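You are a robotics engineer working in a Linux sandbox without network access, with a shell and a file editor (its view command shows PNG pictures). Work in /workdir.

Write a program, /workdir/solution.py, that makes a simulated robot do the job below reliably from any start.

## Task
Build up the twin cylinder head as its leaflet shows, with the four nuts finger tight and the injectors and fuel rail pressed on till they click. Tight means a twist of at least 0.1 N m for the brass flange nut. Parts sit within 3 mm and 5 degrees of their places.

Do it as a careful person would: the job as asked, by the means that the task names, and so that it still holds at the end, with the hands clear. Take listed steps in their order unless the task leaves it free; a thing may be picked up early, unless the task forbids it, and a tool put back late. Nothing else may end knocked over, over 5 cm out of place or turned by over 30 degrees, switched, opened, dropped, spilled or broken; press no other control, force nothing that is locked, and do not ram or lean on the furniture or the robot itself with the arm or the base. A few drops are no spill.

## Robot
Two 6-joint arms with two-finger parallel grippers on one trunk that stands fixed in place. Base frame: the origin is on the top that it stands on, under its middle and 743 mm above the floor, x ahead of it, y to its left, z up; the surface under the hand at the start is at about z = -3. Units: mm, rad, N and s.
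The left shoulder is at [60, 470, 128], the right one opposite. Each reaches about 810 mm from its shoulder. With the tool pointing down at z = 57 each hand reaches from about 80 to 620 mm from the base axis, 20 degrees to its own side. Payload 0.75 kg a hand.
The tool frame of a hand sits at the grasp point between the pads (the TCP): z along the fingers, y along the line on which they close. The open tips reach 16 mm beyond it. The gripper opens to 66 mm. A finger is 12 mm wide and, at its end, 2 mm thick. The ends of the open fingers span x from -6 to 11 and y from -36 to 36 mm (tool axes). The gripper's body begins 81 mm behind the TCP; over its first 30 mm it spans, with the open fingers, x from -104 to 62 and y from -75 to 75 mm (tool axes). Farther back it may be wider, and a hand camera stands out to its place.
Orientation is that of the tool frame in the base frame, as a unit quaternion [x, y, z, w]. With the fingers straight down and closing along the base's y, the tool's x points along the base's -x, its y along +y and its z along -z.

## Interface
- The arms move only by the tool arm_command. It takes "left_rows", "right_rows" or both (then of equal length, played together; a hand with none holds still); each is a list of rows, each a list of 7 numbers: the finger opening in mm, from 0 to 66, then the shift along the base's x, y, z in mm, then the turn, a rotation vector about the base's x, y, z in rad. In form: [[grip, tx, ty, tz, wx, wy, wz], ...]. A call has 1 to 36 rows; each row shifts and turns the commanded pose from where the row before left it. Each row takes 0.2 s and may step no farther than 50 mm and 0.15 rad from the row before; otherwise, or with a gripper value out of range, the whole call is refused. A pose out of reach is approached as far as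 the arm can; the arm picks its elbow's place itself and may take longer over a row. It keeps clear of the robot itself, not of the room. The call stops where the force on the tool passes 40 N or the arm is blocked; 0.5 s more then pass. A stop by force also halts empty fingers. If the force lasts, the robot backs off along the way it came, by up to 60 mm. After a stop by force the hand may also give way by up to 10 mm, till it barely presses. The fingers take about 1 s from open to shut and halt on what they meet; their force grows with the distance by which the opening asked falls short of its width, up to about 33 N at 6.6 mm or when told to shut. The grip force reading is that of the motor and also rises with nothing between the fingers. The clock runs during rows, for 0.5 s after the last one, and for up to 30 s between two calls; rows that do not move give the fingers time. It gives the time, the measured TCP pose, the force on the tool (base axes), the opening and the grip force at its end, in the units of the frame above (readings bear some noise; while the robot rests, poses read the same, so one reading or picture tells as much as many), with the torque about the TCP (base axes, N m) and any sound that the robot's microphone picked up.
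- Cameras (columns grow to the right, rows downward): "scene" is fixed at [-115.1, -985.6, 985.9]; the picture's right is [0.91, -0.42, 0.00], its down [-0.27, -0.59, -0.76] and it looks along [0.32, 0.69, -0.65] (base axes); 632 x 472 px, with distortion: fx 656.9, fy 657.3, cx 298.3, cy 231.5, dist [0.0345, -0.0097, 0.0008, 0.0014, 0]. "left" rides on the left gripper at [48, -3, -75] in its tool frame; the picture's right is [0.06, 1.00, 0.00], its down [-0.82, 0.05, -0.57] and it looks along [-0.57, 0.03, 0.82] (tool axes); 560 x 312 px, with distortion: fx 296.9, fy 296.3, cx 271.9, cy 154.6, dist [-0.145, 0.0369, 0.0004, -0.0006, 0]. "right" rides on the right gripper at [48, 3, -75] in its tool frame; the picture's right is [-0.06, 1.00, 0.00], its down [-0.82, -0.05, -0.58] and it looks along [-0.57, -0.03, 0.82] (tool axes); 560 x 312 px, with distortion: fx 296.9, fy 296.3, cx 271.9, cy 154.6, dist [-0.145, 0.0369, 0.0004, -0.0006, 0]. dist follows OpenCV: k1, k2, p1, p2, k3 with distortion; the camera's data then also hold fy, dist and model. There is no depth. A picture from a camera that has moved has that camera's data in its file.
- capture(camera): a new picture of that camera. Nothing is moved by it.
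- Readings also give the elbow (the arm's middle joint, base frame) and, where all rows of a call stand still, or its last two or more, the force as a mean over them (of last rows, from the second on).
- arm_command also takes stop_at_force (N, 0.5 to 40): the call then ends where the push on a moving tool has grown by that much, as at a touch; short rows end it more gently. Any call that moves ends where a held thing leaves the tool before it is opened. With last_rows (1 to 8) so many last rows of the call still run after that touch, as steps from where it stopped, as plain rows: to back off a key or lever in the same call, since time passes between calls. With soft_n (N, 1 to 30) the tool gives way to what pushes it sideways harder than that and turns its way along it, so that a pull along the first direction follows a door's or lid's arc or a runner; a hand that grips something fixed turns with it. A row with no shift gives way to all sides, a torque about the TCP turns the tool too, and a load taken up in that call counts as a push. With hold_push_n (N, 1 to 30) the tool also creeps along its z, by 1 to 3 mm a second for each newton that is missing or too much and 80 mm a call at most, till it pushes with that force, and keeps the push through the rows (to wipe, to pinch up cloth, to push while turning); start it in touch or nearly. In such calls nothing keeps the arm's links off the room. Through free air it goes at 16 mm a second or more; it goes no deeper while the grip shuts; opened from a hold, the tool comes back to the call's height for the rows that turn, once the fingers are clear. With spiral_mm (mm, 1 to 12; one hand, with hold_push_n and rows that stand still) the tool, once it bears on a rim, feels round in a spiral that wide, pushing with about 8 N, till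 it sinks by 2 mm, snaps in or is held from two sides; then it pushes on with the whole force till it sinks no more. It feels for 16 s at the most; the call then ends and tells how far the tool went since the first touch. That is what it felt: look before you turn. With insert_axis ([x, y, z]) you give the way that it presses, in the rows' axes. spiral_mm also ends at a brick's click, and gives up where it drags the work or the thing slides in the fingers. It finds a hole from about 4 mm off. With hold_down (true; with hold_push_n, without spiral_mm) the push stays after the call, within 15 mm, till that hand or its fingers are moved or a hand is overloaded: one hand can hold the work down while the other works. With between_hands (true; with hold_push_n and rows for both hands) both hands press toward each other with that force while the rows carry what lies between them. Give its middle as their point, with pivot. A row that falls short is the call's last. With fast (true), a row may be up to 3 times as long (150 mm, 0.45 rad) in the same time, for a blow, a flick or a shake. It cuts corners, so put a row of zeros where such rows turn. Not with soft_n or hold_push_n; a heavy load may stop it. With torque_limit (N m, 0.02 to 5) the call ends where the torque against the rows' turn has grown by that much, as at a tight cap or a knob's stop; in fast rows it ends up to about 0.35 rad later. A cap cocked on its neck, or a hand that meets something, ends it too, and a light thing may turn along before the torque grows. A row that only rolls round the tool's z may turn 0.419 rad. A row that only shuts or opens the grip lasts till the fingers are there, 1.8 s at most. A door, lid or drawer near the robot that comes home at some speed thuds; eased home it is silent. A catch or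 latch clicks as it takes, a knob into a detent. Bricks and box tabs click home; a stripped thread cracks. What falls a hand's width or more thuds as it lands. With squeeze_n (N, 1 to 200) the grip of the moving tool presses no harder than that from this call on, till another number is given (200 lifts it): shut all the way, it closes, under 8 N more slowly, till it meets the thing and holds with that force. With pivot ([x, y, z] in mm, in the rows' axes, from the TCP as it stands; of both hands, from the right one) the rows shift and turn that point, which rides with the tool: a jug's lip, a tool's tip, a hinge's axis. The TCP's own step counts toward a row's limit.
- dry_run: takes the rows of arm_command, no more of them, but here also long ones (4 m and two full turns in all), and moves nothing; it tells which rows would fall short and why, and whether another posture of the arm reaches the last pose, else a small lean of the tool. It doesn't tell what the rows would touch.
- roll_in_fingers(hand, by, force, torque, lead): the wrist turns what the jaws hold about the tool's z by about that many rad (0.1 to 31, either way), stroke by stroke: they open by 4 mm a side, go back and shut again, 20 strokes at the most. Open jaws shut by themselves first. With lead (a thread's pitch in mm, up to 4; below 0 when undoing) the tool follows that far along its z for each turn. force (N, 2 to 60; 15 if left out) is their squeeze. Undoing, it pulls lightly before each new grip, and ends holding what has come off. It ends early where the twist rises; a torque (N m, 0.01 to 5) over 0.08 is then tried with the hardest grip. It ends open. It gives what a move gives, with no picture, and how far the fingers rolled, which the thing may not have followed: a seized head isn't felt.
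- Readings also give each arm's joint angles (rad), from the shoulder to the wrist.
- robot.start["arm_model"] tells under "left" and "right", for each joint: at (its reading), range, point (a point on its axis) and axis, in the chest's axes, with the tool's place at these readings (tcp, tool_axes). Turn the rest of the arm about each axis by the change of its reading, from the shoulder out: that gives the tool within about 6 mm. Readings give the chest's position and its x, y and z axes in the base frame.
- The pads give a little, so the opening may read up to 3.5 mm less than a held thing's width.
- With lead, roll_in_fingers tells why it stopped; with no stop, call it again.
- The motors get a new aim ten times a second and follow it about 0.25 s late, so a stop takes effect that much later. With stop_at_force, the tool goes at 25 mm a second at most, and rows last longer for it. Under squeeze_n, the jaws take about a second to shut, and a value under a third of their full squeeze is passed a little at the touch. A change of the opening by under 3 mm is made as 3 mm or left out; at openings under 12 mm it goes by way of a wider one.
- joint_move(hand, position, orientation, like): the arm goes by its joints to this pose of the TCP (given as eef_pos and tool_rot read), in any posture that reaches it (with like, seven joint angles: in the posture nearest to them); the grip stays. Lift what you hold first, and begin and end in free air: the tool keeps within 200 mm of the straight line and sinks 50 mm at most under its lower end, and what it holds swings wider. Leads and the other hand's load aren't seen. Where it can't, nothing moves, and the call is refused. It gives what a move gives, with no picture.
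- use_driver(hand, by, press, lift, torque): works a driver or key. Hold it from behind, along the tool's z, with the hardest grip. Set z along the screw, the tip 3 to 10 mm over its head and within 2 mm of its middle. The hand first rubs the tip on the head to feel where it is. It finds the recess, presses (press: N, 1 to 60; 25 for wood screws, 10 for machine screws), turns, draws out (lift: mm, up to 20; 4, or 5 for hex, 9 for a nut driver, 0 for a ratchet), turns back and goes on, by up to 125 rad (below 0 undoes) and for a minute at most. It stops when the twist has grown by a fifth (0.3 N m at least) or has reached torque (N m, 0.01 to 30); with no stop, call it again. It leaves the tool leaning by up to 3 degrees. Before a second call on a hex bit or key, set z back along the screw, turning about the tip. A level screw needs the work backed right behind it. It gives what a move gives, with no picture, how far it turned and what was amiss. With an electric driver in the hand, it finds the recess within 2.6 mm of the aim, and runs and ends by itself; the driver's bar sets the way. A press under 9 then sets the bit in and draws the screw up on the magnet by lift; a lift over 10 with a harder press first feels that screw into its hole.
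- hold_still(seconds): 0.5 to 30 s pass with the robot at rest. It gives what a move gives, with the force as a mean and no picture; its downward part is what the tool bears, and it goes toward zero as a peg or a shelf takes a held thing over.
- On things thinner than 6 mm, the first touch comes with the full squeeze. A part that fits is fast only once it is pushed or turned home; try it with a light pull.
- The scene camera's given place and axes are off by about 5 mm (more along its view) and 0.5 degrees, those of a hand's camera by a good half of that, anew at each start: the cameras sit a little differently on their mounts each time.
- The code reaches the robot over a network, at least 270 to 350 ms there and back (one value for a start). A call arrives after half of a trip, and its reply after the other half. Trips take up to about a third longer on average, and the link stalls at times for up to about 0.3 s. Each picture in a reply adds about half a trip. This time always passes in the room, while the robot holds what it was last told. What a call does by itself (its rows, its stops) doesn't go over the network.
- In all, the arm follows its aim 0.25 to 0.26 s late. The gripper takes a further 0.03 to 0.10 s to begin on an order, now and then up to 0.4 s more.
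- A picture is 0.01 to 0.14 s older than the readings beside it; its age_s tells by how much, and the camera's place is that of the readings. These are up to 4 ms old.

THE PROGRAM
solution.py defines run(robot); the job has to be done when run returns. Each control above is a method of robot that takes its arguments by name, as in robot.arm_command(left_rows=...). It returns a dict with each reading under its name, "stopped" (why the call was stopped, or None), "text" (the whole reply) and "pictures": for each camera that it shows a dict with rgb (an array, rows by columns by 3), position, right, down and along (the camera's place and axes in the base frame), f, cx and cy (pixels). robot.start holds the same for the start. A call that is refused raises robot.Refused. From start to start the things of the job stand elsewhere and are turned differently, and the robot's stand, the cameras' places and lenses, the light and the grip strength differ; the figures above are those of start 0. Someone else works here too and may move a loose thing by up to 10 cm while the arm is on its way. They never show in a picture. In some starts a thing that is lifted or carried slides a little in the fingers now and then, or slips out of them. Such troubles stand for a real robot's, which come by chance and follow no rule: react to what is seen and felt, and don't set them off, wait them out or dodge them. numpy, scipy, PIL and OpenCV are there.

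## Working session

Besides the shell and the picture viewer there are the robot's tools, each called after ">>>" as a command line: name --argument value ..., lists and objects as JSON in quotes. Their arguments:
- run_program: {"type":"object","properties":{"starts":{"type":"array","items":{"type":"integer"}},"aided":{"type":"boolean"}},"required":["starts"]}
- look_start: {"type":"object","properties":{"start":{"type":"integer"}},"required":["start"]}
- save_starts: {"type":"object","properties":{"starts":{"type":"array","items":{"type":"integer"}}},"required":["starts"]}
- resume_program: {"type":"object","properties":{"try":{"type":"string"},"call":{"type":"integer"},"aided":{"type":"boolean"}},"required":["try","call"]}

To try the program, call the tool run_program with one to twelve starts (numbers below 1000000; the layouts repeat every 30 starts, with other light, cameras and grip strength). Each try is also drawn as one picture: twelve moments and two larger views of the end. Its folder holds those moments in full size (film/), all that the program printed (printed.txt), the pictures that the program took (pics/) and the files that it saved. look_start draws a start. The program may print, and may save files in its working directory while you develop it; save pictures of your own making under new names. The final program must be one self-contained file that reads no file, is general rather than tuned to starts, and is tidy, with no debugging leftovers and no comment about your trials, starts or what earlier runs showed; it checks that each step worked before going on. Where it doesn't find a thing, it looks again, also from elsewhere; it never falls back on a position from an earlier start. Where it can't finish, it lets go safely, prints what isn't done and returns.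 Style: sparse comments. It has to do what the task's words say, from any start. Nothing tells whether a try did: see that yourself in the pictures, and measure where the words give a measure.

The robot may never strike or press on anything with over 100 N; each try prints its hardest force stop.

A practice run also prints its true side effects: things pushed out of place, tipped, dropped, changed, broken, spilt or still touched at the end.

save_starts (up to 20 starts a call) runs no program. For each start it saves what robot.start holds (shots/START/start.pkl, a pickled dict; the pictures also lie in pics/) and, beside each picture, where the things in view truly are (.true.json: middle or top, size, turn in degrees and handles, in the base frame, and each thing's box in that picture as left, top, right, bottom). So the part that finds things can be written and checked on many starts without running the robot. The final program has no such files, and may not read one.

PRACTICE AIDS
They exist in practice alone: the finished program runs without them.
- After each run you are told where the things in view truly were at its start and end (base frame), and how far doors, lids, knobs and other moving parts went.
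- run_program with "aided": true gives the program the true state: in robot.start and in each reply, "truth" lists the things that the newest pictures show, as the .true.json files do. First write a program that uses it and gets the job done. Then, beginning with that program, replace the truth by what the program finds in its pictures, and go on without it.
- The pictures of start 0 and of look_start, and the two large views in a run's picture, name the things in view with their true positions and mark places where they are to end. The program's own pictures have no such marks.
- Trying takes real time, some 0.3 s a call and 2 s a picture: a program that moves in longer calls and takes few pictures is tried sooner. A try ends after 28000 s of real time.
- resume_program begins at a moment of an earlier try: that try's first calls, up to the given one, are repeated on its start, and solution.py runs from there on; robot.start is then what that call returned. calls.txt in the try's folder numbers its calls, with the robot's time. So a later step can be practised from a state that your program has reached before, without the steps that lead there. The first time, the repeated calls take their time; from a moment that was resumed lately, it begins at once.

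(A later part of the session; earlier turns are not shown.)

```bash
cd /workdir && cat src/e_parts.py src/g_room.py
```

```text
# ---------------------------------------------------------------- the parts

Grip = collections.namedtuple("Grip", "pose width cost seats")
QUARTER = np.pi / 2
CAM_HEIGHT, STUD_TOP, STUD_X, PEDESTAL_Y = 28.7, 55.0, 23.1, 94.0
PORT_X, PORT_Y, PORT_Z = MARKS[-1]
BORES = (-58.9, -21.0, 21.0, 58.9)


def rod(radius, start, end, sides=24):
    return apply(turn(1, QUARTER), lathe((radius, start), (radius, end), sides=sides))


def both(*values):
    return sorted({sign * value for value in values for sign in (1, -1)})


def head_shape(size):
    solids = [grid(both(49.4), both(111), [-67, 0]), grid([-95.4, -49], both(69), [-67, PORT_Z]),
              grid([-103, 69], both(133), [-DECK_HEIGHT, -67])]
    for y in both(PEDESTAL_Y):
        solids.append(grid(both(31), [y - 8.3, y + 8.3], [0, CAM_HEIGHT]))
        solids += [lathe((4, CAM_HEIGHT), (4, STUD_TOP), sides=8) + [x, y, 0] for x in both(STUD_X)]
    return Shape(size, [(solid, STEEL) for solid in solids], spacing=8)


class Kind:
    """What a sort of part looks like, how it may lie, how it is held and where it goes."""
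    name, tone, symmetry, long_axis = "", STEEL, 1, 0
    enough = 0.3  # likeness from which a fit is believed
    surround = 8.0  # width of the band round it that lacks its tone
    usual_rests, bench_rests = 1, 3  # how many of its rests are looked for first, and are used to put it down
    lying = (4, 4, 1, 0.007, 0.007, 0.1)  # how far a guess of its pose may be off: along, across, up, and about these
    rolls, core = [0.0], 0.0  # how far it rolls into line as the fingers shut, and about which height
    entry = release = 0.0  # heights over its seat at which it meets the head, and is let go

    def __init__(self, size):
        self.size = size
        self.entry, self.release = size * self.entry, size * self.release
        self.twins = np.array([turn(2, 2 * np.pi * i / self.symmetry) for i in range(self.symmetry)])
        self.shape, self.seats, self.rests, self.grips = None, [], [], []

    def level_axes(self, pose):
        """Axes along the part, across it and up."""
        way = pose[:3, self.long_axis]
        return turn(2, np.arctan2(way[1], way[0]))[:3, :3]

    def rolled(self, angle):
        return shift(z=self.core * self.size) @ turn(self.long_axis, angle) @ shift(z=-self.core * self.size)

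    def add_rest(self, turned, gap=0.0):
        middle, low = apply(turned, self.shape.middle), apply(turned, self.shape.corners)[:, 2].min()
        self.rests.append(shift(-middle[0], -middle[1], gap * self.size - low) @ turned)

    def add_seat(self, x, y, z, yaw=0.0):
        self.seats.append(shift(*(self.size * np.array([x, y, z]))) @ turn(2, yaw))

    def add_grips(self, point, width, depth, leans, yaw=0.0, sway=0.0, cost=0.0, seats=False, offset=TIP_X):
        """Grips with the fingertips reaching depth beyond a point, leaned about the line on which they close."""
        base = shift(*(self.size * np.array(point))) @ turn(2, yaw) @ turn(0, sway)
        for lean, flip in itertools.product(leans, (0, np.pi)):
            pose = base @ turn(1, lean) @ DOWN @ turn(2, flip) @ shift(-offset, 0, depth - TIP_Z)
            self.grips.append(Grip(pose, width * self.size, cost, seats))


class Tappet(Kind):
    name, symmetry, enough, entry, release = "tappet", 24, 0.4, 16.0, 7.0
    lying = (4, 4, 1, 0.007, 0.007, 0.02)

    def __init__(self, size):
        super().__init__(size)
        self.shape = Shape(size, [(lathe((15.85, 0), (15.85, 25.5)), STEEL)], [(shift(z=26), 12.7)], 2.5)
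        for tilt in 0, QUARTER, np.pi:
            self.add_rest(turn(1, tilt))
        for y in BORES:
            self.add_seat(0, y, -16)
        self.add_grips((0, 0, 18), 31.7, 5, (0, 0.2, 0.4, 0.6), seats=True)
        self.add_grips((0, 0, 14), 31.7, 5, QUARTER * np.array([0.5, 1, 1.5, 2]))


class Camshaft(Kind):
    name, surround, entry, release = "camshaft", 0.0, 16.0, -1.0
    usual_rests, bench_rests = 2, 1
    lying = (4, 4, 3, 0.2, 0.03, 0.05)

    def __init__(self, size):
        super().__init__(size)
        solids = [(rod(10.45, -125, 115.5), DARK), (rod(31.1, -140.5, -125), DARK),
                  (rod(15.8, -108.7, -104.4), STEEL), (rod(12.5, -104.4, -84.2), STEEL),
                  (rod(15.8, -84.2, -80.2), STEEL), (rod(12.5, 85, 108.1), STEEL)]
        for x, nose in zip(BORES, (-0.89, 0.89, -1.51, 1.51)):
            lobe = np.vstack([rod(15.6, x - 6.85, x + 6.85), rod(6.45, x - 6.85, x + 6.85) + 17 * EZ])
            solids.append((apply(turn(0, nose), lobe), STEEL))
        self.shape = Shape(size, solids, spacing=4)
        self.add_rest(turn(1, 0.078))
        self.add_rest(np.eye(4), 8)
        self.add_seat(0, 0, CAM_HEIGHT, -QUARTER)
        for x, sway in (BORES[0], -0.38), (BORES[1], 0.38):
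            self.add_grips((x, 0, 0), 31.2, 8, both(0, 0.25), sway=sway, seats=True)
        for sway in both(0, 0.3):
            self.add_grips((0, 0, 0), 20.9, 7, [0], sway=sway, cost=6, seats=True)


class Cap(Kind):
    name, symmetry, enough, entry, release = "cap", 2, 0.45, STUD_TOP - CAM_HEIGHT, 10.0
    rolls, core = both(0, 0.15, 0.3), 14.0

    def __init__(self, size):
        super().__init__(size)
        end = lathe((8.95, 0), (8.95, 18.7))
        self.shape = Shape(size, [(np.vstack([end + 23 * EX, end - 23 * EX]), STEEL)],
                           [(shift(x, 0, 18.7), 4.55) for x in both(STUD_X)], 2.5)
        for tilt in 0, QUARTER, np.pi:
            self.add_rest(turn(0, tilt))
        for y in both(PEDESTAL_Y):
            self.add_seat(0, y, CAM_HEIGHT)
        self.add_grips((0, 0, 14), 17.9, 6, (0, 0.2, 0.4), seats=True)
        self.add_grips((0, 0, 14), 17.9, 6, (0.6, 0.8))


class Nut(Kind):
    name, tone, symmetry, enough, entry, release = "nut", BRASS, 6, 0.24, 7.6, 7.6

    def __init__(self, size):
        super().__init__(size)
        solids = [(lathe((8.5, 0), (8.5, 1.8)), BRASS), (lathe((7.3, 1.8), (7.3, 12.7), sides=6), BRASS)]
        self.shape = Shape(size, solids, [(shift(z=12.7), 4.45), (DOWN, 4.45)], 1.2)
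        for tilt in 0, 1.77, np.pi:
            self.add_rest(turn(0, tilt))
        for y, x in itertools.product(both(PEDESTAL_Y), both(STUD_X)):
            self.add_seat(x, y, CAM_HEIGHT + 18.7)
        self.add_grips((0, 0, 9), 12.7, 4.5, [0], seats=True, offset=0)
        self.add_grips((0, 0, 9), 12.7, 3, (0.3, 0.55, 0.785))


class Injector(Kind):
    name, tone, long_axis, entry, release = "injector", GREEN, 2, 16.0, 2.0
    usual_rests, lying, rolls = 2, (4, 4, 1.5, 0.015, 0.015, 0.1), both(0, 0.08, 0.16, 0.24, 0.32)

    def __init__(self, size):
        super().__init__(size)
        self.shape = Shape(size, [(lathe((9.6, 14.5), (10.6, 16.5), (10.6, 42.4), (7.9, 50.75)), GREEN),
                                  (lathe((5.4, 0), (6.6, 2), (6.6, 64.2), (5.4, 66.2)), STEEL),
                                  (grid([5, 19], both(5.35), [36.7, 47]), DARK)], spacing=2.5)
        for roll in both(QUARTER):
            self.add_rest(turn(1, QUARTER) @ turn(2, roll))
        for y in both(PORT_Y):
            self.add_seat(PORT_X, y, PORT_Z - 16, np.pi)
        self.add_grips((4.2, 0, 41.5), 29.6, 6, both(0, 0.25), QUARTER, seats=True)
        self.add_grips((4.2, 0, 41.5), 29.6, 6, both(0.8, 0.95, 1.15, 1.35, QUARTER, 1.9, 2.2), QUARTER)
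        self.add_grips((0, 0, 23), 21.2, 5.5, both(1.35, QUARTER, 1.9, 2.2), QUARTER, cost=1)
        self.add_grips((0, 0, 58), 13.2, 5, both(0.95, 1.25, QUARTER), QUARTER, cost=5)


class Rail(Kind):
    name, tone, symmetry, entry, release = "fuel rail", RED, 2, 12.0, 2.0
    rolls = both(0, 0.12, 0.25)

    def __init__(self, size):
        super().__init__(size)
        bar = np.vstack([grid(both(63.45), both(8), both(5.2)), grid(both(63.45), both(5.2), both(8))])
        cups = [(lathe((10.8, -20), (10.8, -4)) + x * EX, RED) for x in both(PORT_Y)]
        self.shape = Shape(size, [(bar, RED), (rod(6.95, -70, 70, 6), BRASS)] + cups,
                           [(shift(x, 0, -20) @ DOWN, 7.3) for x in both(PORT_Y)], 3.5)
        for tilt in 1.69, 0, np.pi:
            self.add_rest(turn(0, tilt))
        self.add_seat(PORT_X, 0, 22.5, QUARTER)
        self.add_grips((0, 0, 0), 16, 4.5, both(0, 0.25, 0.5, 0.7), sway=-QUARTER, seats=True)
        self.add_grips((0, 0, 0), 16, 5, (0, 0.3, 0.6), seats=True)


# ---------------------------------------------------------------- keeping clear, and planning moves

HOVER, PLAY, RELEASE_PLAY = 55.0, 6.0, 3.0
BLOCKED, RESTAGING = 60.0, 7.0
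BODY = np.vstack([grid(both(0, 25), np.linspace(-75, 75, 7), [-81, -110]), grid([-36, 26], both(35), [-135, -160]),
                  grid([-92, -60], both(21), [-88, -150]), grid([-118], both(21), [-110, -150]),
                  grid([44, 62], both(10), [-72, -95]), ring(42, 8, -185), ring(42, 8, -225)])
Move = collections.namedtuple("Move", "cost index arm grip source target seats")


def finger_points(gap):
    corners = finger_sections(gap)[:4]
    corners = np.concatenate([np.linspace(*corners[:2], 5), np.linspace(*corners[1:3], 3)[1:], corners[3:]])
    points = np.concatenate([corners, (corners[:, :2] + corners[:, 2:]) / 2], 1).reshape(-1, 3)
    return np.vstack([points, points * [1, -1, 1]])


def cells(points):
    index = np.rint((np.clip(points[..., :2], ROOM_LOW, ROOM_HIGH - CELL) - ROOM_LOW) / CELL).astype(np.int32)
    return index[..., 0], index[..., 1]


def scatter(poses, points):
    return points @ poses[:, :3, :3].transpose(0, 2, 1) + poses[:, None, :3, 3]


class Part:
    def __init__(self, kind, pose):
        self.kind, self.pose, self.seat = kind, pose, None
        self.doubts = np.zeros((len(SIDE), len(kind.grips)))  # extra cost of grips that went wrong

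    @property
    def middle(self):
        return apply(self.pose, self.kind.shape.middle)


class Room:
    """Height maps: of what is surely there, and of what may be there as no picture shows the mat behind it."""

    def __init__(self, survey, parts, shoulders):
        self.bench, self.bare = survey.head.bench, survey.bare
        self.xy = ROOM_LOW + CELL * np.stack(np.indices(self.bare.shape), -1)
        self.carved = self.carve(survey.pictures)
        self.fixed = np.full(self.bare.shape, self.bench, np.float32)
        self.draw(self.fixed, survey.casting, survey.head.pose)
        for radius, height in (47, 60), (22, 600):
            self.fixed[norm(self.xy) < radius] = height
        for shoulder in shoulders:
            self.fixed[(np.abs(self.xy - shoulder[:2] + [20, 0]) < [130, 110]).all(2)] = self.bench + 2
            for radius, height in (95, 25), (72, 85), (55, 400):
                self.fixed[norm(self.xy - shoulder[:2]) < radius] = height
        self.bulky = self.bench
        self.update(parts)
        self.carved[(grow(self.sure, 10) > self.bench + 1) & (self.carved < 70)] = self.bench
        self.carved[grow(self.fixed, 14) > self.bench + 1] = self.bench
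        self.bulky = grow(-grow(-self.carved, 30), 24) - 45
        self.update(parts)

    def carve(self, pictures):
        spots = self.xy[::2, ::2].reshape(-1, 2)
        heights = np.where(self.bare[::2, ::2].ravel(), 0, 300).astype(np.float32)
        for level, picture in itertools.product((12, 25, 40, 60, 85, 115, 150, 200, 250), pictures):
            unsure = np.flatnonzero(heights > level)
            above = picture.eye[2] - self.bench
            if above > level + 20:
                behind = picture.eye[:2] + (spots[unsure] - picture.eye[:2]) * above / (above - level)
                mat = sample(picture.tones[MAT], picture.project(np.c_[behind, np.full(len(behind), self.bench)]))
                heights[unsure[(mat > 250) & (self.bare[cells(behind)] > 0)]] = level
        heights = heights.reshape(self.bare[::2, ::2].shape).repeat(2, 0).repeat(2, 1)
        # Tall things are stands that lean back from their front foot.
        x = self.xy[..., 0]
        behind_foot = x - np.maximum.accumulate(np.where(self.bare, x, -np.inf), 0)
        return (self.bench + np.minimum(heights, np.maximum(45, 3 * behind_foot))).astype(np.float32)

    def draw(self, heights, shape, pose):
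        rows, columns = cells(apply(pose, shape.corners))
        box = np.s_[rows.min():rows.max() + 1, columns.min():columns.max() + 1]
        top = shape.heights(pose, self.xy[box].reshape(-1, 2))
        heights[box] = np.maximum(heights[box], top.reshape(heights[box].shape))

    def update(self, parts):
        self.sure = self.fixed.copy()
        for part in parts:
            self.draw(self.sure, part.kind.shape, part.pose)
        maybe = np.maximum(self.sure, self.carved)
        firm = np.maximum(self.sure, self.bulky)
        self.near = grow(maybe, 14)
        self.finger_limits = [(firm + 0.5, BLOCKED), (grow(firm, 2), 3), (grow(maybe, 2), 1), (grow(maybe, 6), 0.5)]
        self.body_limits = [(grow(firm, 6) + 3, BLOCKED), (maybe, 10), (self.near + 8, 3), (grow(maybe, 30) + 16, 0.7)]

    @staticmethod
    def crowding(poses, points, limits):
        """A cost for each pose that grows as these points come near anything."""
        points = scatter(poses.astype(np.float32), points.astype(np.float32))
        at = cells(points)
        return sum(cost * (points[..., 2] < heights[at]).sum(1) ** 0.25 for heights, cost in limits)

    def way_cost(self, poses, load):
        """The same for a way through the air with the fingers open or round a load."""
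        return (self.crowding(poses, BODY, self.body_limits) + self.crowding(poses, load, self.body_limits)).sum()

    def stages(self, kind, near):
        """Poses at which a part can be put down for a while: close to it, between the arms and before each."""
        spots = grid(np.arange(100, 500, 25), np.arange(-400, 401, 25))
        taken = (grow(1 - self.bare, 14) > 0) | (self.near > self.bench + 1)
        outline = kind.shape.faces[::len(kind.shape.faces) // 60 + 1, :3]
        stages = []
        for rest in kind.rests[:kind.bench_rests]:
            span = 2 * np.pi / (kind.symmetry if abs(rest[2, 2]) > 0.9 else 1)
            for yaw in np.arange(0, span - 0.01, np.pi / 6):
                poses = np.tile(shift(z=self.bench) @ turn(2, yaw) @ rest, (len(spots), 1, 1))
                poses[:, :2, 3] += spots
                poses = poses[~taken[cells(scatter(poses, outline))].any(1)]
                for anchor in [near[:2], *grid([110, 160], both(0, 50, 100)), *grid([230, 330, 430], both(220, 330))]:
                    stages += list(poses[np.argsort(norm(poses[:, :2, 3] - anchor))[:1]])
        return stages

    def grasp_costs(self, arms, kind, poses, rise, play=PLAY):
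        """The cost of holding a part at each pose, by arm, grip, pose and twin."""
        costs = np.full((len(arms), len(kind.grips), len(poses) * len(kind.twins)), np.inf)
        turned = (np.array(poses)[:, None] @ kind.twins).reshape(-1, 4, 4)
        for g, grip in enumerate(kind.grips):
            tools = turned @ grip.pose
            some = np.flatnonzero(tools[:, 2, 3] - 85 * tools[:, 2, 2] > self.bench + 30)
            some = some[tools[some, 2, 2] < 0.2]
            if not len(some):
                continue
            tools = tools[some]
            backed = tools @ shift(z=-HOVER)
            cost = (grip.cost + 2.5 * np.arccos(np.clip(-tools[:, 2, 2], -1, 1))
                    + self.crowding(tools, finger_points(grip.width + 2 * play), self.finger_limits)
                    + np.maximum(*(self.crowding(T, BODY, self.body_limits) for T in (tools, backed))))
            for a, arm in enumerate(arms):
                costs[a, g, some] = cost + np.max([arm.kin.strain(T) for T in (tools, shift(z=rise) @ tools)], 0)
        return costs.reshape(len(arms), len(kind.grips), len(poses), -1)

    def plan(self, arms, part, goals, perches):
        """The first move of the best way to bring a part to one of the goals, regripping it where needed."""
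        kind = part.kind
        sources = np.array([part.pose @ kind.rolled(roll) for roll in kind.rolls])
        picks = self.grasp_costs(arms, kind, sources, 30) + 12 * np.square(kind.rolls)[:, None]
        picks = picks.reshape(len(arms), len(kind.grips), -1) + part.doubts[..., None]
        sources = (sources[:, None] @ kind.twins).reshape(-1, 4, 4)
        places = self.grasp_costs(arms, kind, goals, kind.entry - kind.release + 6, RELEASE_PLAY)
        places[:, [not grip.seats for grip in kind.grips]] = np.inf
        targets, ahead = list(goals), np.zeros(len(goals))
        if (picks.min(2) + places.min((2, 3))).min() > picks.min() + places.min() + RESTAGING:
            stages = self.stages(kind, part.middle) + perches
            places = np.concatenate([places, self.grasp_costs(arms, kind, stages, 30)], 2)
            holds = places.min(3)
            detour = RESTAGING + np.array([norm(stage[:3, 3] - part.middle) for stage in stages]) / 500
            targets, ahead = targets + stages, np.r_[ahead, np.full(len(stages), np.inf)]
            for _ in range(4):
                onward = (holds + (holds + ahead).min(2, keepdims=True)).min((0, 1))
                ahead[len(goals):] = onward[len(goals):] + detour
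        total = picks.min(2)[..., None] + places.min(3) + ahead
        a, g, t = np.unravel_index(total.argmin(), total.shape)
        return Move(total.min(), (a, g), arms[a], kind.grips[g], sources[picks[a, g].argmin()],
                    targets[t] @ kind.twins[places[a, g, t].argmin()], t < len(goals))
```

>>> run_program --starts '[2,12,29,5]' --aided true

```text
start 2: the program ran to its end; ended at 827 s after 461 calls; force stops 2, the hardest at 60 N; side effects: none; picture: runs/019_start2/film.png
truly, at the start (base frame, mm): shimmed tappet middle [506.0, 406.0, 4.0], turned -123.0 degrees; shimmed tappet middle [182.0, 192.0, 4.0], turned 123.0 degrees; shimmed tappet middle [530.0, 166.0, 4.0], turned -166.0 degrees; shimmed tappet middle [288.0, 217.0, 4.0], turned -100.0 degrees; camshaft middle [437.0, 183.0, 16.0], turned -92.0 degrees; cam bearing cap middle [481.0, -103.0, 0.0], turned 100.0 degrees; cam bearing cap middle [417.0, -26.0, 0.0], turned 157.0 degrees; brass flange nut middle [132.0, -7.0, -3.0], turned 8.0 degrees; brass flange nut middle [171.0, -3.0, -3.0], turned 156.0 degrees; brass flange nut middle [138.0, -169.0, -3.0], turned -90.0 degrees; brass flange nut middle [208.0, -137.0, -3.0], turned -141.0 degrees; port injector middle [281.0, -130.0, 0.0], turned 165.0 degrees; port injector middle [576.0, -252.0, 0.0], turned 152.0 degrees; fuel rail middle [174.0, -285.0, 1.0], turned -9.0 degrees; cylinder head leaflet middle [653.0, 16.0, 124.0], turned -95.0 degrees; long lead boot middle [312.0, 527.0, 1.0], turned -5.0 degrees
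truly, at the end (base frame, mm): shimmed tappet middle [330.0, -13.0, 68.0], turned 90.0 degrees; shimmed tappet middle [333.0, 24.0, 68.0], turned -25.0 degrees; shimmed tappet middle [340.0, 102.0, 68.0], turned -116.0 degrees; shimmed tappet middle [337.0, 65.0, 68.0], turned -143.0 degrees; camshaft middle [337.0, 64.0, 97.0], turned -95.0 degrees; cam bearing cap middle [343.0, 137.0, 106.0], turned -96.0 degrees; cam bearing cap middle [326.0, -48.0, 106.0], turned -94.0 degrees; brass flange nut middle [434.0, 86.0, -3.0], turned -77.0 degrees; brass flange nut middle [366.0, 135.0, 122.0], turned 148.0 degrees; brass flange nut middle [138.0, -169.0, -3.0], turned -90.0 degrees; brass flange nut middle [208.0, -137.0, -3.0], turned -141.0 degrees; port injector middle [281.0, -130.0, 0.0], turned 165.0 degrees; port injector middle [576.0, -252.0, 0.0], turned 152.0 degrees; fuel rail middle [174.0, -285.0, 1.0], turned -9.0 degrees; long lead boot middle [312.0, 527.0, 1.0], turned -5.0 degrees; long lead boot middle [355.0, 532.0, 1.0], turned -5.0 degrees
Stopped (nut: it wasn't where it had been seen). Not fitted: 4 x nut, 2 x injector, 1 x fuel rail.

start 12: the program ran to its end; ended at 553 s after 268 calls; force stops 0; side effects: none; picture: runs/019_start12/film.png
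truly, at the start (base frame, mm): shimmed tappet middle [319.0, 312.0, 8.0], turned -44.0 degrees; shimmed tappet middle [246.0, 346.0, 8.0], turned 11.0 degrees; shimmed tappet middle [476.0, -27.0, 8.0], turned 12.0 degrees; shimmed tappet middle [131.0, 144.0, 8.0], turned -149.0 degrees; camshaft middle [534.0, 342.0, 18.0], turned -87.0 degrees; cam bearing cap middle [258.0, -281.0, 4.0], turned 126.0 degrees; cam bearing cap middle [465.0, -139.0, 4.0], turned 168.0 degrees; brass flange nut middle [442.0, 93.0, 1.0], turned -28.0 degrees; brass flange nut middle [569.0, -381.0, 1.0], turned -136.0 degrees; brass flange nut middle [173.0, 23.0, 1.0], turned 61.0 degrees; brass flange nut middle [331.0, -339.0, 1.0], turned 148.0 degrees; port injector middle [571.0, -312.0, 4.0], turned 120.0 degrees; port injector middle [394.0, -371.0, 4.0], turned 3.0 degrees; fuel rail middle [409.0, -202.0, 5.0], turned 75.0 degrees; cylinder head leaflet middle [638.0, -17.0, 117.0], turned -93.0 degrees; long lead boot middle [293.0, 478.0, 4.0], turned -2.0 degrees
truly, at the end (base frame, mm): shimmed tappet middle [401.0, 286.0, 8.0], turned -44.0 degrees; shimmed tappet middle [342.0, -25.0, 74.0], turned 137.0 degrees; shimmed tappet middle [244.0, -229.0, 11.0], turned 58.0 degrees; shimmed tappet middle [340.0, -64.0, 74.0], turned 6.0 degrees; camshaft middle [534.0, 342.0, 18.0], turned -87.0 degrees; cam bearing cap middle [258.0, -281.0, 4.0], turned 126.0 degrees; cam bearing cap middle [465.0, -139.0, 4.0], turned 168.0 degrees; brass flange nut middle [442.0, 93.0, 1.0], turned -28.0 degrees; brass flange nut middle [569.0, -381.0, 1.0], turned -136.0 degrees; brass flange nut middle [173.0, 23.0, 1.0], turned 61.0 degrees; brass flange nut middle [331.0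, -339.0, 1.0], turned 148.0 degrees; port injector middle [571.0, -312.0, 4.0], turned 120.0 degrees; port injector middle [394.0, -371.0, 4.0], turned 3.0 degrees; fuel rail middle [409.0, -202.0, 5.0], turned 75.0 degrees; long lead boot middle [335.0, 484.0, 4.0], turned -2.0 degrees; long lead boot middle [293.0, 478.0, 4.0], turned -2.0 degrees
Stopped (tappet: it wasn't where it had been seen). Not fitted: 2 x tappet, 1 x camshaft, 2 x cap, 4 x nut, 2 x injector, 1 x fuel rail.

start 29: the program ran to its end; ended at 625 s after 288 calls; force stops 0; side effects: none; picture: runs/019_start29/film.png
truly, at the start (base frame, mm): shimmed tappet middle [382.0, 303.0, 6.0], turned -111.0 degrees; shimmed tappet middle [109.0, 146.0, 6.0], turned 179.0 degrees; shimmed tappet middle [211.0, 212.0, 6.0], turned -28.0 degrees; shimmed tappet middle [519.0, -30.0, 6.0], turned -173.0 degrees; camshaft middle [287.0, 53.0, 15.0], turned -172.0 degrees; cam bearing cap middle [449.0, -288.0, 3.0], turned 18.0 degrees; cam bearing cap middle [478.0, -427.0, 3.0], turned 113.0 degrees; brass flange nut middle [395.0, -348.0, 0.0], turned 176.0 degrees; brass flange nut middle [164.0, -214.0, 0.0], turned 122.0 degrees; brass flange nut middle [607.0, -413.0, 0.0], turned 89.0 degrees; brass flange nut middle [344.0, -456.0, 0.0], turned 114.0 degrees; port injector middle [429.0, -554.0, 3.0], turned 126.0 degrees; port injector middle [344.0, -299.0, 3.0], turned 71.0 degrees; fuel rail middle [698.0, -363.0, 4.0], turned -29.0 degrees; long lead boot middle [261.0, 361.0, 4.0], turned 5.0 degrees; long lead boot middle [178.0, 354.0, 4.0], turned 5.0 degrees
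truly, at the end (base frame, mm): shimmed tappet middle [372.0, -129.0, 66.0], turned 173.0 degrees; shimmed tappet middle [122.0, 97.0, 9.0], turned 30.0 degrees; shimmed tappet middle [368.0, -90.0, 66.0], turned 154.0 degrees; shimmed tappet middle [375.0, -164.0, 66.0], turned 38.0 degrees; camshaft middle [287.0, 53.0, 15.0], turned -172.0 degrees; cam bearing cap middle [449.0, -288.0, 3.0], turned 18.0 degrees; cam bearing cap middle [478.0, -427.0, 3.0], turned 113.0 degrees; brass flange nut middle [395.0, -348.0, 0.0], turned 176.0 degrees; brass flange nut middle [164.0, -214.0, 0.0], turned 122.0 degrees; brass flange nut middle [607.0, -413.0, 0.0], turned 89.0 degrees; brass flange nut middle [344.0, -456.0, 0.0], turned 114.0 degrees; port injector middle [429.0, -554.0, 3.0], turned 126.0 degrees; port injector middle [344.0, -299.0, 3.0], turned 71.0 degrees; fuel rail middle [698.0, -363.0, 4.0], turned -29.0 degrees; long lead boot middle [302.0, 373.0, 4.0], turned 5.0 degrees; long lead boot middle [261.0, 361.0, 4.0], turned 5.0 degrees
Stopped (tappet: it wasn't where it had been seen). Not fitted: 1 x tappet, 1 x camshaft, 2 x cap, 4 x nut, 2 x injector, 1 x fuel rail.

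start 5: the program ran to its end; ended at 673 s after 327 calls; force stops 0; side effects: none; picture: runs/019_start5/film.png
truly, at the start (base frame, mm): shimmed tappet middle [340.0, 359.0, 11.0], turned -15.0 degrees; shimmed tappet middle [596.0, 391.0, 11.0], turned 122.0 degrees; shimmed tappet middle [141.0, 110.0, 11.0], turned 55.0 degrees; shimmed tappet middle [657.0, 244.0, 11.0], turned 87.0 degrees; camshaft middle [491.0, 173.0, 21.0], turned 83.0 degrees; cam bearing cap middle [495.0, -21.0, 7.0], turned -62.0 degrees; cam bearing cap middle [383.0, -175.0, 7.0], turned 88.0 degrees; brass flange nut middle [112.0, -18.0, 4.0], turned -117.0 degrees; brass flange nut middle [241.0, -301.0, 4.0], turned -112.0 degrees; brass flange nut middle [430.0, -298.0, 4.0], turned 105.0 degrees; brass flange nut middle [520.0, -237.0, 4.0], turned -49.0 degrees; port injector middle [475.0, -127.0, 7.0], turned 69.0 degrees; port injector middle [318.0, -143.0, 7.0], turned -4.0 degrees; fuel rail middle [106.0, -201.0, 8.0], turned 75.0 degrees; cylinder head leaflet middle [656.0, -22.0, 127.0], turned -90.0 degrees
truly, at the end (base frame, mm): shimmed tappet middle [335.0, -25.0, 80.0], turned -13.0 degrees; shimmed tappet middle [335.0, 16.0, 80.0], turned 65.0 degrees; shimmed tappet middle [336.0, 61.0, 80.0], turned 3.0 degrees; camshaft middle [491.0, 173.0, 21.0], turned 83.0 degrees; cam bearing cap middle [495.0, -21.0, 7.0], turned -62.0 degrees; cam bearing cap middle [383.0, -175.0, 7.0], turned 88.0 degrees; brass flange nut middle [112.0, -18.0, 4.0], turned -117.0 degrees; brass flange nut middle [241.0, -301.0, 4.0], turned -112.0 degrees; brass flange nut middle [430.0, -298.0, 4.0], turned 105.0 degrees; brass flange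 nut middle [520.0, -237.0, 4.0], turned -49.0 degrees; port injector middle [475.0, -127.0, 7.0], turned 69.0 degrees; port injector middle [318.0, -143.0, 7.0], turned -4.0 degrees; fuel rail middle [106.0, -201.0, 8.0], turned 75.0 degrees; long lead boot middle [316.0, 526.0, 7.0], turned -1.0 degrees; long lead boot middle [274.0, 518.0, 7.0], turned -1.0 degrees; long lead boot middle [232.0, 526.0, 7.0], turned -1.0 degrees
Stopped (tappet: it wasn't where it had been seen). Not fitted: 1 x tappet, 1 x camshaft, 2 x cap, 4 x nut, 2 x injector, 1 x fuel rail.
```

```bash
cd /workdir; cut -c1-210 runs/019_start2/dev.txt
```

```text
[82 t=144 r=135] HEAD [330.4 40.6 69.3 -5.7 98.0] pics 28 missing [0, 0, 0, 0, 0, 0]
[82 t=144 r=135] == install tappet 0
[82 t=144 r=135] plan left cost 0 grip 0 from [505.2 399.2 2.9] SEAT
[85 t=176 r=151]  spot 0.57 [-0.5 -0.5 -0.1] z -0.1 truth-mine [1.2 7.4 1.2] tilt 0 yaw -123.0
[87 t=179 r=153]  spot 0.56 [0.2 0.3 0.6] z 0.5 truth-mine [1.1 7.1 0.6] tilt 0 yaw -123.0
[92 t=184 r=156]  feel 0.58 alt 0.56 gap -1.1 [-0.2 0.1 0.3][-0.1 -0.7 -0.0] at [140.9 381.6 -80.0] truth-mine [0.9 7.1 0.6] tilt 0 yaw -123.0
[96 t=199 r=169]  feel 0.56 alt 0.54 gap -1.1 [-0.3 0.0 0.3][-0.1 -0.5 -0.0] at [-1.0 -59.0 27.8] truth-mine [5.3 2.8 1.0] tilt 1 yaw 90.0
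[104 t=208 r=178]  feel 0.58 alt 0.55 gap -1.1 [-0.4 0.0 0.2][-0.1 -0.5 0.0] at [0.3 -58.1 -7.7] truth-mine [5.0 3.1 0.8] tilt 0 yaw 91.0
[106 t=210 r=180]  feel 0.60 alt 0.63 gap -1.1 [-0.4 0.0 0.2][-0.2 -0.6 0.0] at [0.0 -57.9 -7.7] truth-mine [5.3 2.9 0.8] tilt 0 yaw 90.0
[110 t=215 r=183]  misfit 0.78 [0.6 0.8 -0.9] [-0.5 -0.1 -0.0] truth-mine [4.7 3.0 2.8] tilt 0 yaw 90.0
[110 t=215 r=183] DONE tappet 0
[110 t=215 r=183] == install tappet 1
[110 t=215 r=183] plan left cost 0 grip 0 from [179.6 189.4 2.9] SEAT
[112 t=223 r=188]  spot 0.57 [-0.4 0.3 -0.2] z -0.3 truth-mine [2.7 2.3 1.3] tilt 0 yaw 123.0
[114 t=226 r=189]  spot 0.64 [-0.1 -0.3 0.2] z -0.1 truth-mine [2.8 2.6 1.2] tilt 0 yaw 123.0
[118 t=230 r=192]  feel 0.62 alt 0.64 gap -1.3 [-0.7 0.1 -0.8][0.0 -0.1 0.0] at [-168.6 135.9 -80.1] truth-mine [2.6 2.4 0.7] tilt 0 yaw 123.0
[122 t=244 r=204]  feel 0.48 alt 0.46 gap -1.3 [-0.9 0.1 -0.7][0.2 0.1 0.0] at [-0.1 -22.1 27.6] truth-mine [4.9 2.9 0.2] tilt 0 yaw -25.0
[128 t=251 r=211]  feel 0.55 alt 0.57 gap -1.3 [-0.9 0.1 -0.7][0.1 -0.0 0.0] at [0.4 -20.9 -2.4] truth-mine [4.3 3.8 0.6] tilt 0 yaw -24.0
[130 t=253 r=213]  feel 0.51 alt 0.52 gap -1.3 [-0.9 0.1 -0.7][0.1 -0.0 0.0] at [1.2 -24.1 6.7] truth-mine [4.9 4.0 0.6] tilt 0 yaw -24.0
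[135 t=259 r=220]  feel 0.53 alt 0.55 gap -1.3 [-0.9 0.1 -0.7][-0.0 -0.1 0.0] at [0.7 -20.9 -2.3] truth-mine [5.0 3.8 0.4] tilt 0 yaw -24.0
[137 t=262 r=222]  feel 0.55 alt 0.56 gap -1.3 [-0.9 0.0 -0.7][-0.0 0.0 0.0] at [0.4 -21.0 5.2] truth-mine [5.3 3.0 1.1] tilt 0 yaw -24.0
[143 t=268 r=228]  feel 0.58 alt 0.56 gap -1.3 [-0.9 0.0 -0.7][-0.0 0.0 -0.0] at [0.2 -20.7 -5.1] truth-mine [4.4 3.7 0.2] tilt 0 yaw -24.0
[145 t=271 r=231]  feel 0.48 alt 0.55 gap -1.3 [-1.0 -0.0 -0.6][0.0 -0.1 -0.0] at [-0.2 -20.3 -9.0] truth-mine [4.8 3.2 1.0] tilt 0 yaw -24.0
[149 t=276 r=234]  misfit 0.75 [0.1 0.2 1.8] [-0.6 0.2 0.1] truth-mine [4.6 3.6 0.1] tilt 0 yaw -25.0
[149 t=276 r=234] DONE tappet 1
[149 t=276 r=234] == install tappet 2
[149 t=276 r=235] plan left cost 1 grip 0 from [285.3 213.6 2.9] SEAT
[151 t=280 r=237]  spot 0.83 [0.0 1.0 -0.5] z -0.5 truth-mine [2.7 2.5 1.6] tilt 0 yaw -100.0
[153 t=283 r=238]  spot 0.66 [-0.3 0.3 -0.2] z -0.8 truth-mine [2.9 2.2 1.8] tilt 0 yaw -100.0
[157 t=287 r=242]  feel 0.59 alt 0.66 gap -1.1 [-0.8 0.1 -0.9][0.1 0.4 -0.0] at [-64.1 172.4 -81.1] truth-mine [2.3 2.0 1.7] tilt 0 yaw -100.0
[160 t=294 r=249]  feel 0.50 alt 0.50 gap -1.1 [-0.4 0.2 -0.9][-0.0 0.4 0.0] at [0.1 20.8 28.7] truth-mine [4.4 3.1 1.1] tilt 0 yaw -142.0
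[166 t=302 r=256]  feel 0.51 alt 0.54 gap -1.1 [-0.4 0.1 -0.9][-0.4 0.2 -0.0] at [0.4 21.7 -3.3] truth-mine [4.1 3.4 1.5] tilt 1 yaw -142.0
[168 t=304 r=258]  feel 0.51 alt 0.53 gap -1.1 [-0.4 0.1 -0.9][-0.6 0.2 -0.0] at [0.2 21.9 -6.8] truth-mine [4.3 3.2 1.9] tilt 1 yaw -142.0
[172 t=309 r=262]  misfit 0.79 [0.2 0.1 1.4] [-1.0 0.9 0.0] truth-mine [4.1 3.7 0.5] tilt 0 yaw -143.0
[172 t=309 r=262] DONE tappet 2
[172 t=309 r=262] == install tappet 3
[172 t=309 r=262] plan left cost 3 grip 5 from [525.7 159.6 2.9] SEAT
[174 t=312 r=264]  spot 0.46 [1.3 0.3 0.1] z 0.0 truth-mine [3.0 6.0 1.0] tilt 0 yaw -166.0
[176 t=315 r=266]  spot 0.56 [0.6 0.6 -0.2] z -0.2 truth-mine [2.4 5.5 1.3] tilt 0 yaw -166.0
[180 t=320 r=270]  feel 0.52 alt 0.56 gap -1.2 [0.1 0.1 -0.0][0.1 0.2 -0.0] at [188.8 142.0 -80.4] truth-mine [1.7 5.5 0.9] tilt 0 yaw -166.0
[183 t=328 r=278]  feel 0.58 alt 0.55 gap -1.2 [0.1 0.2 -0.1][-0.0 0.2 -0.0] at [0.6 59.8 27.9] truth-mine [3.2 2.2 0.8] tilt 0 yaw -119.0
[187 t=333 r=284]  feel 0.56 alt 0.52 gap -1.2 [0.1 0.2 -0.1][0.0 0.2 -0.0] at [0.7 60.6 -6.3] truth-mine [3.1 2.5 1.4] tilt 1 yaw -118.0
[189 t=336 r=287]  feel 0.55 alt 0.54 gap -1.2 [0.1 0.2 -0.1][0.0 0.2 -0.0] at [0.4 60.9 -10.9] truth-mine [3.3 2.2 0.9] tilt 1 yaw -118.0
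[193 t=341 r=291]  misfit 0.57 [-0.1 0.2 1.6] [0.1 0.9 0.0] truth-mine [3.8 3.8 0.3] tilt 0 yaw -116.0
[193 t=341 r=291] DONE tappet 3
[193 t=341 r=291] == install camshaft 0
[193 t=341 r=291] plan left cost 3 grip 7 from [436.3 170.6 14.1] SEAT
[195 t=345 r=294]  spot 0.47 [-2.4 0.8 0.7] z -0.4 truth-mine [3.1 11.6 1.3] tilt 11 yaw -92.0
[197 t=348 r=296]  spot 0.51 [-0.1 0.0 -0.1] z -1.1 truth-mine [3.2 11.5 1.3] tilt 11 yaw -92.0
[205 t=356 r=302]  feel 0.43 alt 0.51 gap 0.4 [0.3 0.1 -0.3][-0.0 -0.4 0.0] at [92.3 131.0 -57.2] truth-mine [3.4 11.6 1.3] tilt 11 yaw -92.0
[208 t=363 r=309]  feel 0.42 alt 0.43 gap 0.4 [0.3 0.1 -0.2][0.0 -0.0 0.1] at [3.1 1.6 75.2] truth-mine [5.3 11.0 1.1] tilt 1 yaw -95.0
[214 t=371 r=316]  feel 0.43 alt 0.47 gap 0.4 [0.4 0.1 -0.3][0.2 0.1 0.0] at [-0.3 -0.7 39.2] truth-mine [4.8 10.9 1.4] tilt 1 yaw -95.0
[216 t=373 r=319]  feel 0.48 alt 0.44 gap 0.4 [0.4 0.1 -0.3][0.3 0.2 0.1] at [0.3 0.4 31.2] truth-mine [5.0 10.8 0.2] tilt 1 yaw -95.0
[220 t=379 r=323]  misfit 0.53 [-0.6 0.2 -0.4] [-0.7 0.2 -0.4] truth-mine [5.9 11.0 0.2] tilt 8 yaw -95.0
[220 t=379 r=323] DONE camshaft 0
[220 t=379 r=323] == install cap 1
[220 t=379 r=323] plan right cost 8 grip 0 from [474.8 -107.1 -0.4] stage [150.0 -75.0 -9.6]
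[223 t=389 r=329] SETBACK in spot : it wasn't where it had been seen
[234 t=417 r=349]  found [(np.float64(0.96), [412.0, -31.0, -0.0], np.float64(1.0)), (np.float64(0.92), [502.0, -32.0, -0.0], np.float64(1.0)), (np.float64(0.51), [568.0, 138.0, -1.0], np.float64(0.0)), (np.flo
[234 t=417 r=349] seek cap [472.6 -107.2 71.8] missing 0 [501.6 -32.1 -0.4] up 1.0
[234 t=417 r=349] plan left cost 4 grip 5 from [501.6 -32.1 -0.4] SEAT
[236 t=426 r=354]  spot 0.89 [0.0 0.0 -0.1] z -0.1 truth-mine [5.4 5.0 0.5] tilt 0 yaw 105.0
[238 t=428 r=355]  spot 0.83 [-0.1 -0.0 0.3] z 0.1 truth-mine [5.5 5.1 0.3] tilt 0 yaw 105.0
[243 t=434 r=359]  feel 0.22 alt 0.83 gap -0.1 [-0.0 -0.2 1.0][-0.4 -0.0 -0.0] at [183.1 -60.9 -80.3] truth-mine [4.8 7.1 0.6] tilt 0 yaw 105.0
[247 t=448 r=374]  feel 0.24 alt 0.23 gap -0.1 [-0.0 -0.0 1.0][-0.1 -0.1 -0.1] at [-0.4 96.2 80.2] truth-mine [4.6 2.7 2.0] tilt 17 yaw -95.0
[251 t=453 r=380]  feel 0.49 alt 0.49 gap -0.8 [-1.2 -0.1 -1.0][-0.9 -0.6 -0.0] at [-0.4 91.9 55.0] truth-mine [4.9 3.5 0.6] tilt 4 yaw -95.0
[253 t=456 r=383]  feel 0.43 alt 0.45 gap -0.8 [-1.2 -0.1 -1.0][-1.1 -0.6 0.1] at [-0.4 92.0 62.1] truth-mine [4.8 3.5 0.7] tilt 3 yaw -95.0
[257 t=460 r=389]  feel 0.55 alt 0.54 gap -0.8 [-1.1 -0.2 -1.2][-1.4 -0.9 0.3] at [-0.4 93.8 48.6] truth-mine [4.9 3.9 0.9] tilt 1 yaw -95.0
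[259 t=463 r=392]  feel 0.55 alt 0.55 gap -0.8 [-1.1 -0.2 -1.2][-1.5 -1.0 0.3] at [-0.2 93.8 40.3] truth-mine [4.6 3.9 1.0] tilt 1 yaw -95.0
[263 t=468 r=396]  misfit 0.64 [0.1 0.1 1.2] [-0.3 -1.1 0.3] truth-mine [3.6 4.6 -1.7] tilt 0 yaw -96.0
[263 t=468 r=396] DONE cap 1
[263 t=468 r=396] == install cap 0
[263 t=468 r=396] plan right cost 4 grip 1 from [411.7 -30.9 -0.4] SEAT
[266 t=480 r=403]  spot 0.92 [0.2 1.6 -0.3] z -0.4 truth-mine [5.1 3.2 0.8] tilt 0 yaw 157.0
[268 t=482 r=405]  spot 0.49 [-0.4 -1.3 -0.0] z -0.4 truth-mine [5.5 4.5 0.8] tilt 0 yaw 157.0
[270 t=486 r=406] SETBACK in pick : the fingers didn't get round it
[274 t=492 r=409] plan right cost 4 grip 0 from [411.5 -30.5 -0.8] SEAT
[276 t=494 r=412]  spot 0.91 [0.4 0.7 -0.1] z -0.5 truth-mine [5.1 3.8 0.9] tilt 0 yaw 157.0
[278 t=496 r=413]  spot 0.62 [-0.4 -0.7 0.1] z -0.3 truth-mine [5.4 4.4 0.7] tilt 0 yaw 157.0
[282 t=501 r=416]  feel 0.32 alt 0.62 gap -0.1 [-0.8 -0.3 1.3][-0.6 0.0 -1.3] at [84.8 -62.4 -80.3] truth-mine [7.7 3.6 0.6] tilt 0 yaw 157.0
[285 t=510 r=426]  feel 0.65 alt 0.65 gap -0.2 [-1.7 -0.4 4.3][-0.7 -4.5 -1.3] at [2.0 -94.1 74.9] truth-mine [3.6 6.3 5.2] tilt 16 yaw -96.0
[293 t=520 r=436]  feel 0.80 alt 0.80 gap -0.3 [-0.8 -0.2 2.0][-0.5 -6.9 -0.5] at [-0.6 -92.6 52.7] truth-mine [4.7 5.6 3.9] tilt 10 yaw -96.0
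[295 t=522 r=438]  feel 0.80 alt 0.82 gap -0.3 [-0.8 -0.1 2.0][-0.5 -7.0 -0.5] at [0.2 -92.1 66.1] truth-mine [3.9 5.2 3.8] tilt 10 yaw -96.0
[299 t=527 r=444]  feel 0.86 alt 0.86 gap -0.7 [-0.6 -0.1 0.7][-0.5 -7.2 0.1] at [0.9 -94.5 50.7] truth-mine [5.0 4.6 2.9] tilt 4 yaw -96.0
[301 t=529 r=447]  feel 0.83 alt 0.81 gap -0.8 [-0.6 -0.1 0.8][-0.5 -6.9 0.2] at [1.2 -94.7 40.4] truth-mine [4.7 4.8 3.0] tilt 4 yaw -96.0
[305 t=535 r=451]  misfit 0.69 [-0.3 -0.1 -1.4] [0.3 -0.3 -0.2] truth-mine [5.2 3.2 0.9] tilt 0 yaw -94.0
[305 t=535 r=451] DONE cap 0
[305 t=535 r=451] == install nut 3
[305 t=535 r=451] plan left cost 0 grip 0 from [166.9 -5.3 -3.3] SEAT
[308 t=544 r=456]  spot 0.60 [-0.7 0.2 -0.0] z -0.0 truth-mine [4.8 2.1 0.4] tilt 0 yaw 156.0
[310 t=546 r=458]  spot 0.62 [-0.2 -0.0 -0.0] z -0.1 truth-mine [4.9 2.1 0.4] tilt 0 yaw 156.0
[315 t=552 r=462]  feel 0.78 alt 0.62 gap -0.6 [0.1 0.0 0.0][0.0 -0.1 -0.0] at [-162.2 -62.9 -80.0] truth-mine [4.9 1.9 -0.1] tilt 0 yaw 156.0
[319 t=567 r=477]  feel 0.71 alt 0.78 gap -0.6 [0.1 -0.1 -0.0][-0.1 -0.0 -0.0] at [21.6 94.5 80.1] truth-mine [4.3 4.5 0.1] tilt 0 yaw 42.0
[325 t=577 r=488]   twist q6 -2.57 [23.7 93.8 75.4] gap 11.8  [129.0]
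[326 t=579 r=490]   press [0.0 0.0 5.0] [23.5 93.6 75.4] gap 11.8
[327 t=580 r=492]   press [0.0 0.0 5.0] [23.7 93.8 75.4] gap 11.8
[333 t=592 r=501]   twist q6 -2.56 [22.8 94.6 74.4] gap 11.8  [128.0]
[339 t=603 r=510]   twist q6 -2.58 [23.3 94.7 73.6] gap 11.8  [127.0]
[345 t=614 r=518]   twist q6 -2.60 [23.7 94.3 71.9] gap 11.8  [126.0]
[350 t=625 r=527]   twist q6 -2.59 [23.6 94.4 70.3] gap 11.8  [125.0]
[356 t=636 r=535]   twist q6 -2.61 [22.7 94.7 69.1] gap 11.8  [124.0]
[362 t=648 r=545]   twist q6 -2.64 [22.4 94.6 68.1] gap 11.8  [123.0]
[368 t=659 r=555]   twist q6 -2.65 [23.7 94.6 68.3] gap 11.8  [122.0]
[372 t=666 r=562]   twist q6 2.37 [22.9 90.2 68.3] gap 12.0 STOP [122.0]
[379 t=675 r=571]   ! {'stopped': 'stopped in row 6 (left hand): the held thing left the tool'}
[379 t=675 r=571] SETBACK in twist : it slipped out of the fingers
[383 t=681 r=575] plan left cost 0 grip 1 from [360.7 130.5 153.9] SEAT
[385 t=686 r=579]  spot 0.24 [-2.2 7.9 -0.0] z 157.2 truth-mine [7.5 -3.4 -31.9] tilt 0 yaw 149.0
[385 t=686 r=579] plan left cost 0 grip 1 from [358.5 138.4 153.9] SEAT
[387 t=689 r=581] SETBACK in spot : it wasn't where it had been seen
[397 t=707 r=594]  found [(np.float64(0.42), [202.0, -140.0, -3.0], np.float64(1.0)), (np.float64(0.42), [128.0, -7.0, -3.0], np.float64(1.0)), (np.float64(0.33), [221.0, -316.0, -3.0], np.float64(1.0)), (np.fl
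[397 t=707 r=594] seek nut [360.3 136.7 224.2] missing 0 [220.9 -316.3 -3.2] up 1.0
[397 t=707 r=594] plan left cost 0 grip 0 from [127.4 -8.3 -3.3] SEAT
[400 t=721 r=601]  spot 0.82 [-0.3 0.5 -0.2] z -0.2 truth-mine [4.8 0.7 0.6] tilt 0 yaw 8.0
[402 t=723 r=603]  spot 0.83 [0.0 0.1 -0.2] z -0.4 truth-mine [4.8 0.7 0.8] tilt 0 yaw 8.0
[408 t=730 r=607]  feel 0.63 alt 0.83 gap -0.6 [-0.4 -0.0 -1.8][-0.0 -0.1 0.0] at [-200.8 -69.8 -80.2] truth-mine [5.2 1.8 0.1] tilt 0 yaw 7.0
[412 t=748 r=624]  feel 0.71 alt 0.78 gap -0.6 [-0.6 -0.1 -1.8][-0.0 -0.0 -0.0] at [21.8 93.0 80.4] truth-mine [4.3 4.0 0.7] tilt 0 yaw -18.0
[417 t=757 r=643]   twist q6 -2.55 [18.3 88.6 78.4] gap 11.8  [135.0]
[418 t=759 r=647]   press [0.0 0.0 5.0] [18.6 89.7 83.4] gap 11.8
[419 t=760 r=649]   press [0.0 0.0 5.0] [20.0 90.4 90.5] gap 11.8
[422 t=765 r=658]  feel 0.81 alt 0.81 gap -0.6 [1.1 -0.1 -5.7][-0.0 -1.6 -0.1] at [19.7 90.4 84.4] truth-mine [3.8 5.2 -2.1] tilt 3 yaw -17.0
[430 t=778 r=691]   twist q6 -0.27 [14.2 82.3 76.8] gap 11.8 STOP [134.0]
[431 t=780 r=694]   press [0.0 0.0 5.0] [17.8 80.3 90.4] gap 11.8
[432 t=782 r=696]   press [0.0 0.0 5.0] [20.0 78.7 104.0] gap 11.8
[435 t=786 r=702]  feel 0.76 alt 0.76 gap -0.6 [0.9 -0.2 -4.4][0.1 -3.0 -0.0] at [23.1 76.2 109.4] truth-mine [4.3 4.9 -1.6] tilt 9 yaw -18.0
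[443 t=800 r=732]   twist q6 -2.57 [11.7 88.9 78.2] gap 11.8  [135.0]
[444 t=801 r=736]   press [0.0 0.0 5.0] [11.3 86.7 78.6] gap 11.8
[445 t=803 r=739]   press [0.0 0.0 5.0] [8.9 82.3 75.4] gap 11.8
[448 t=808 r=745]   ! {'stopped': 'stopped in row 8 (left hand): the force on the tool passed its limit at 60 N (the readings are from after the stop)'}
[450 t=810 r=747]   ! {'stopped': 'stopped in row 1 (left hand): the force on the tool passed its limit at 46 N (the readings are from after the stop)'}
[450 t=810 r=747] SETBACK in run_down : the arm was blocked
[454 t=815 r=751] plan left cost 0 grip 1 from [359.7 113.1 182.6] SEAT
[456 t=818 r=752] SETBACK in spot : it wasn't where it had been seen
[460 t=824 r=756] SETBACK in install : nut: it wasn't where it had been seen
[461 t=827 r=757] end cpu 42.83
```

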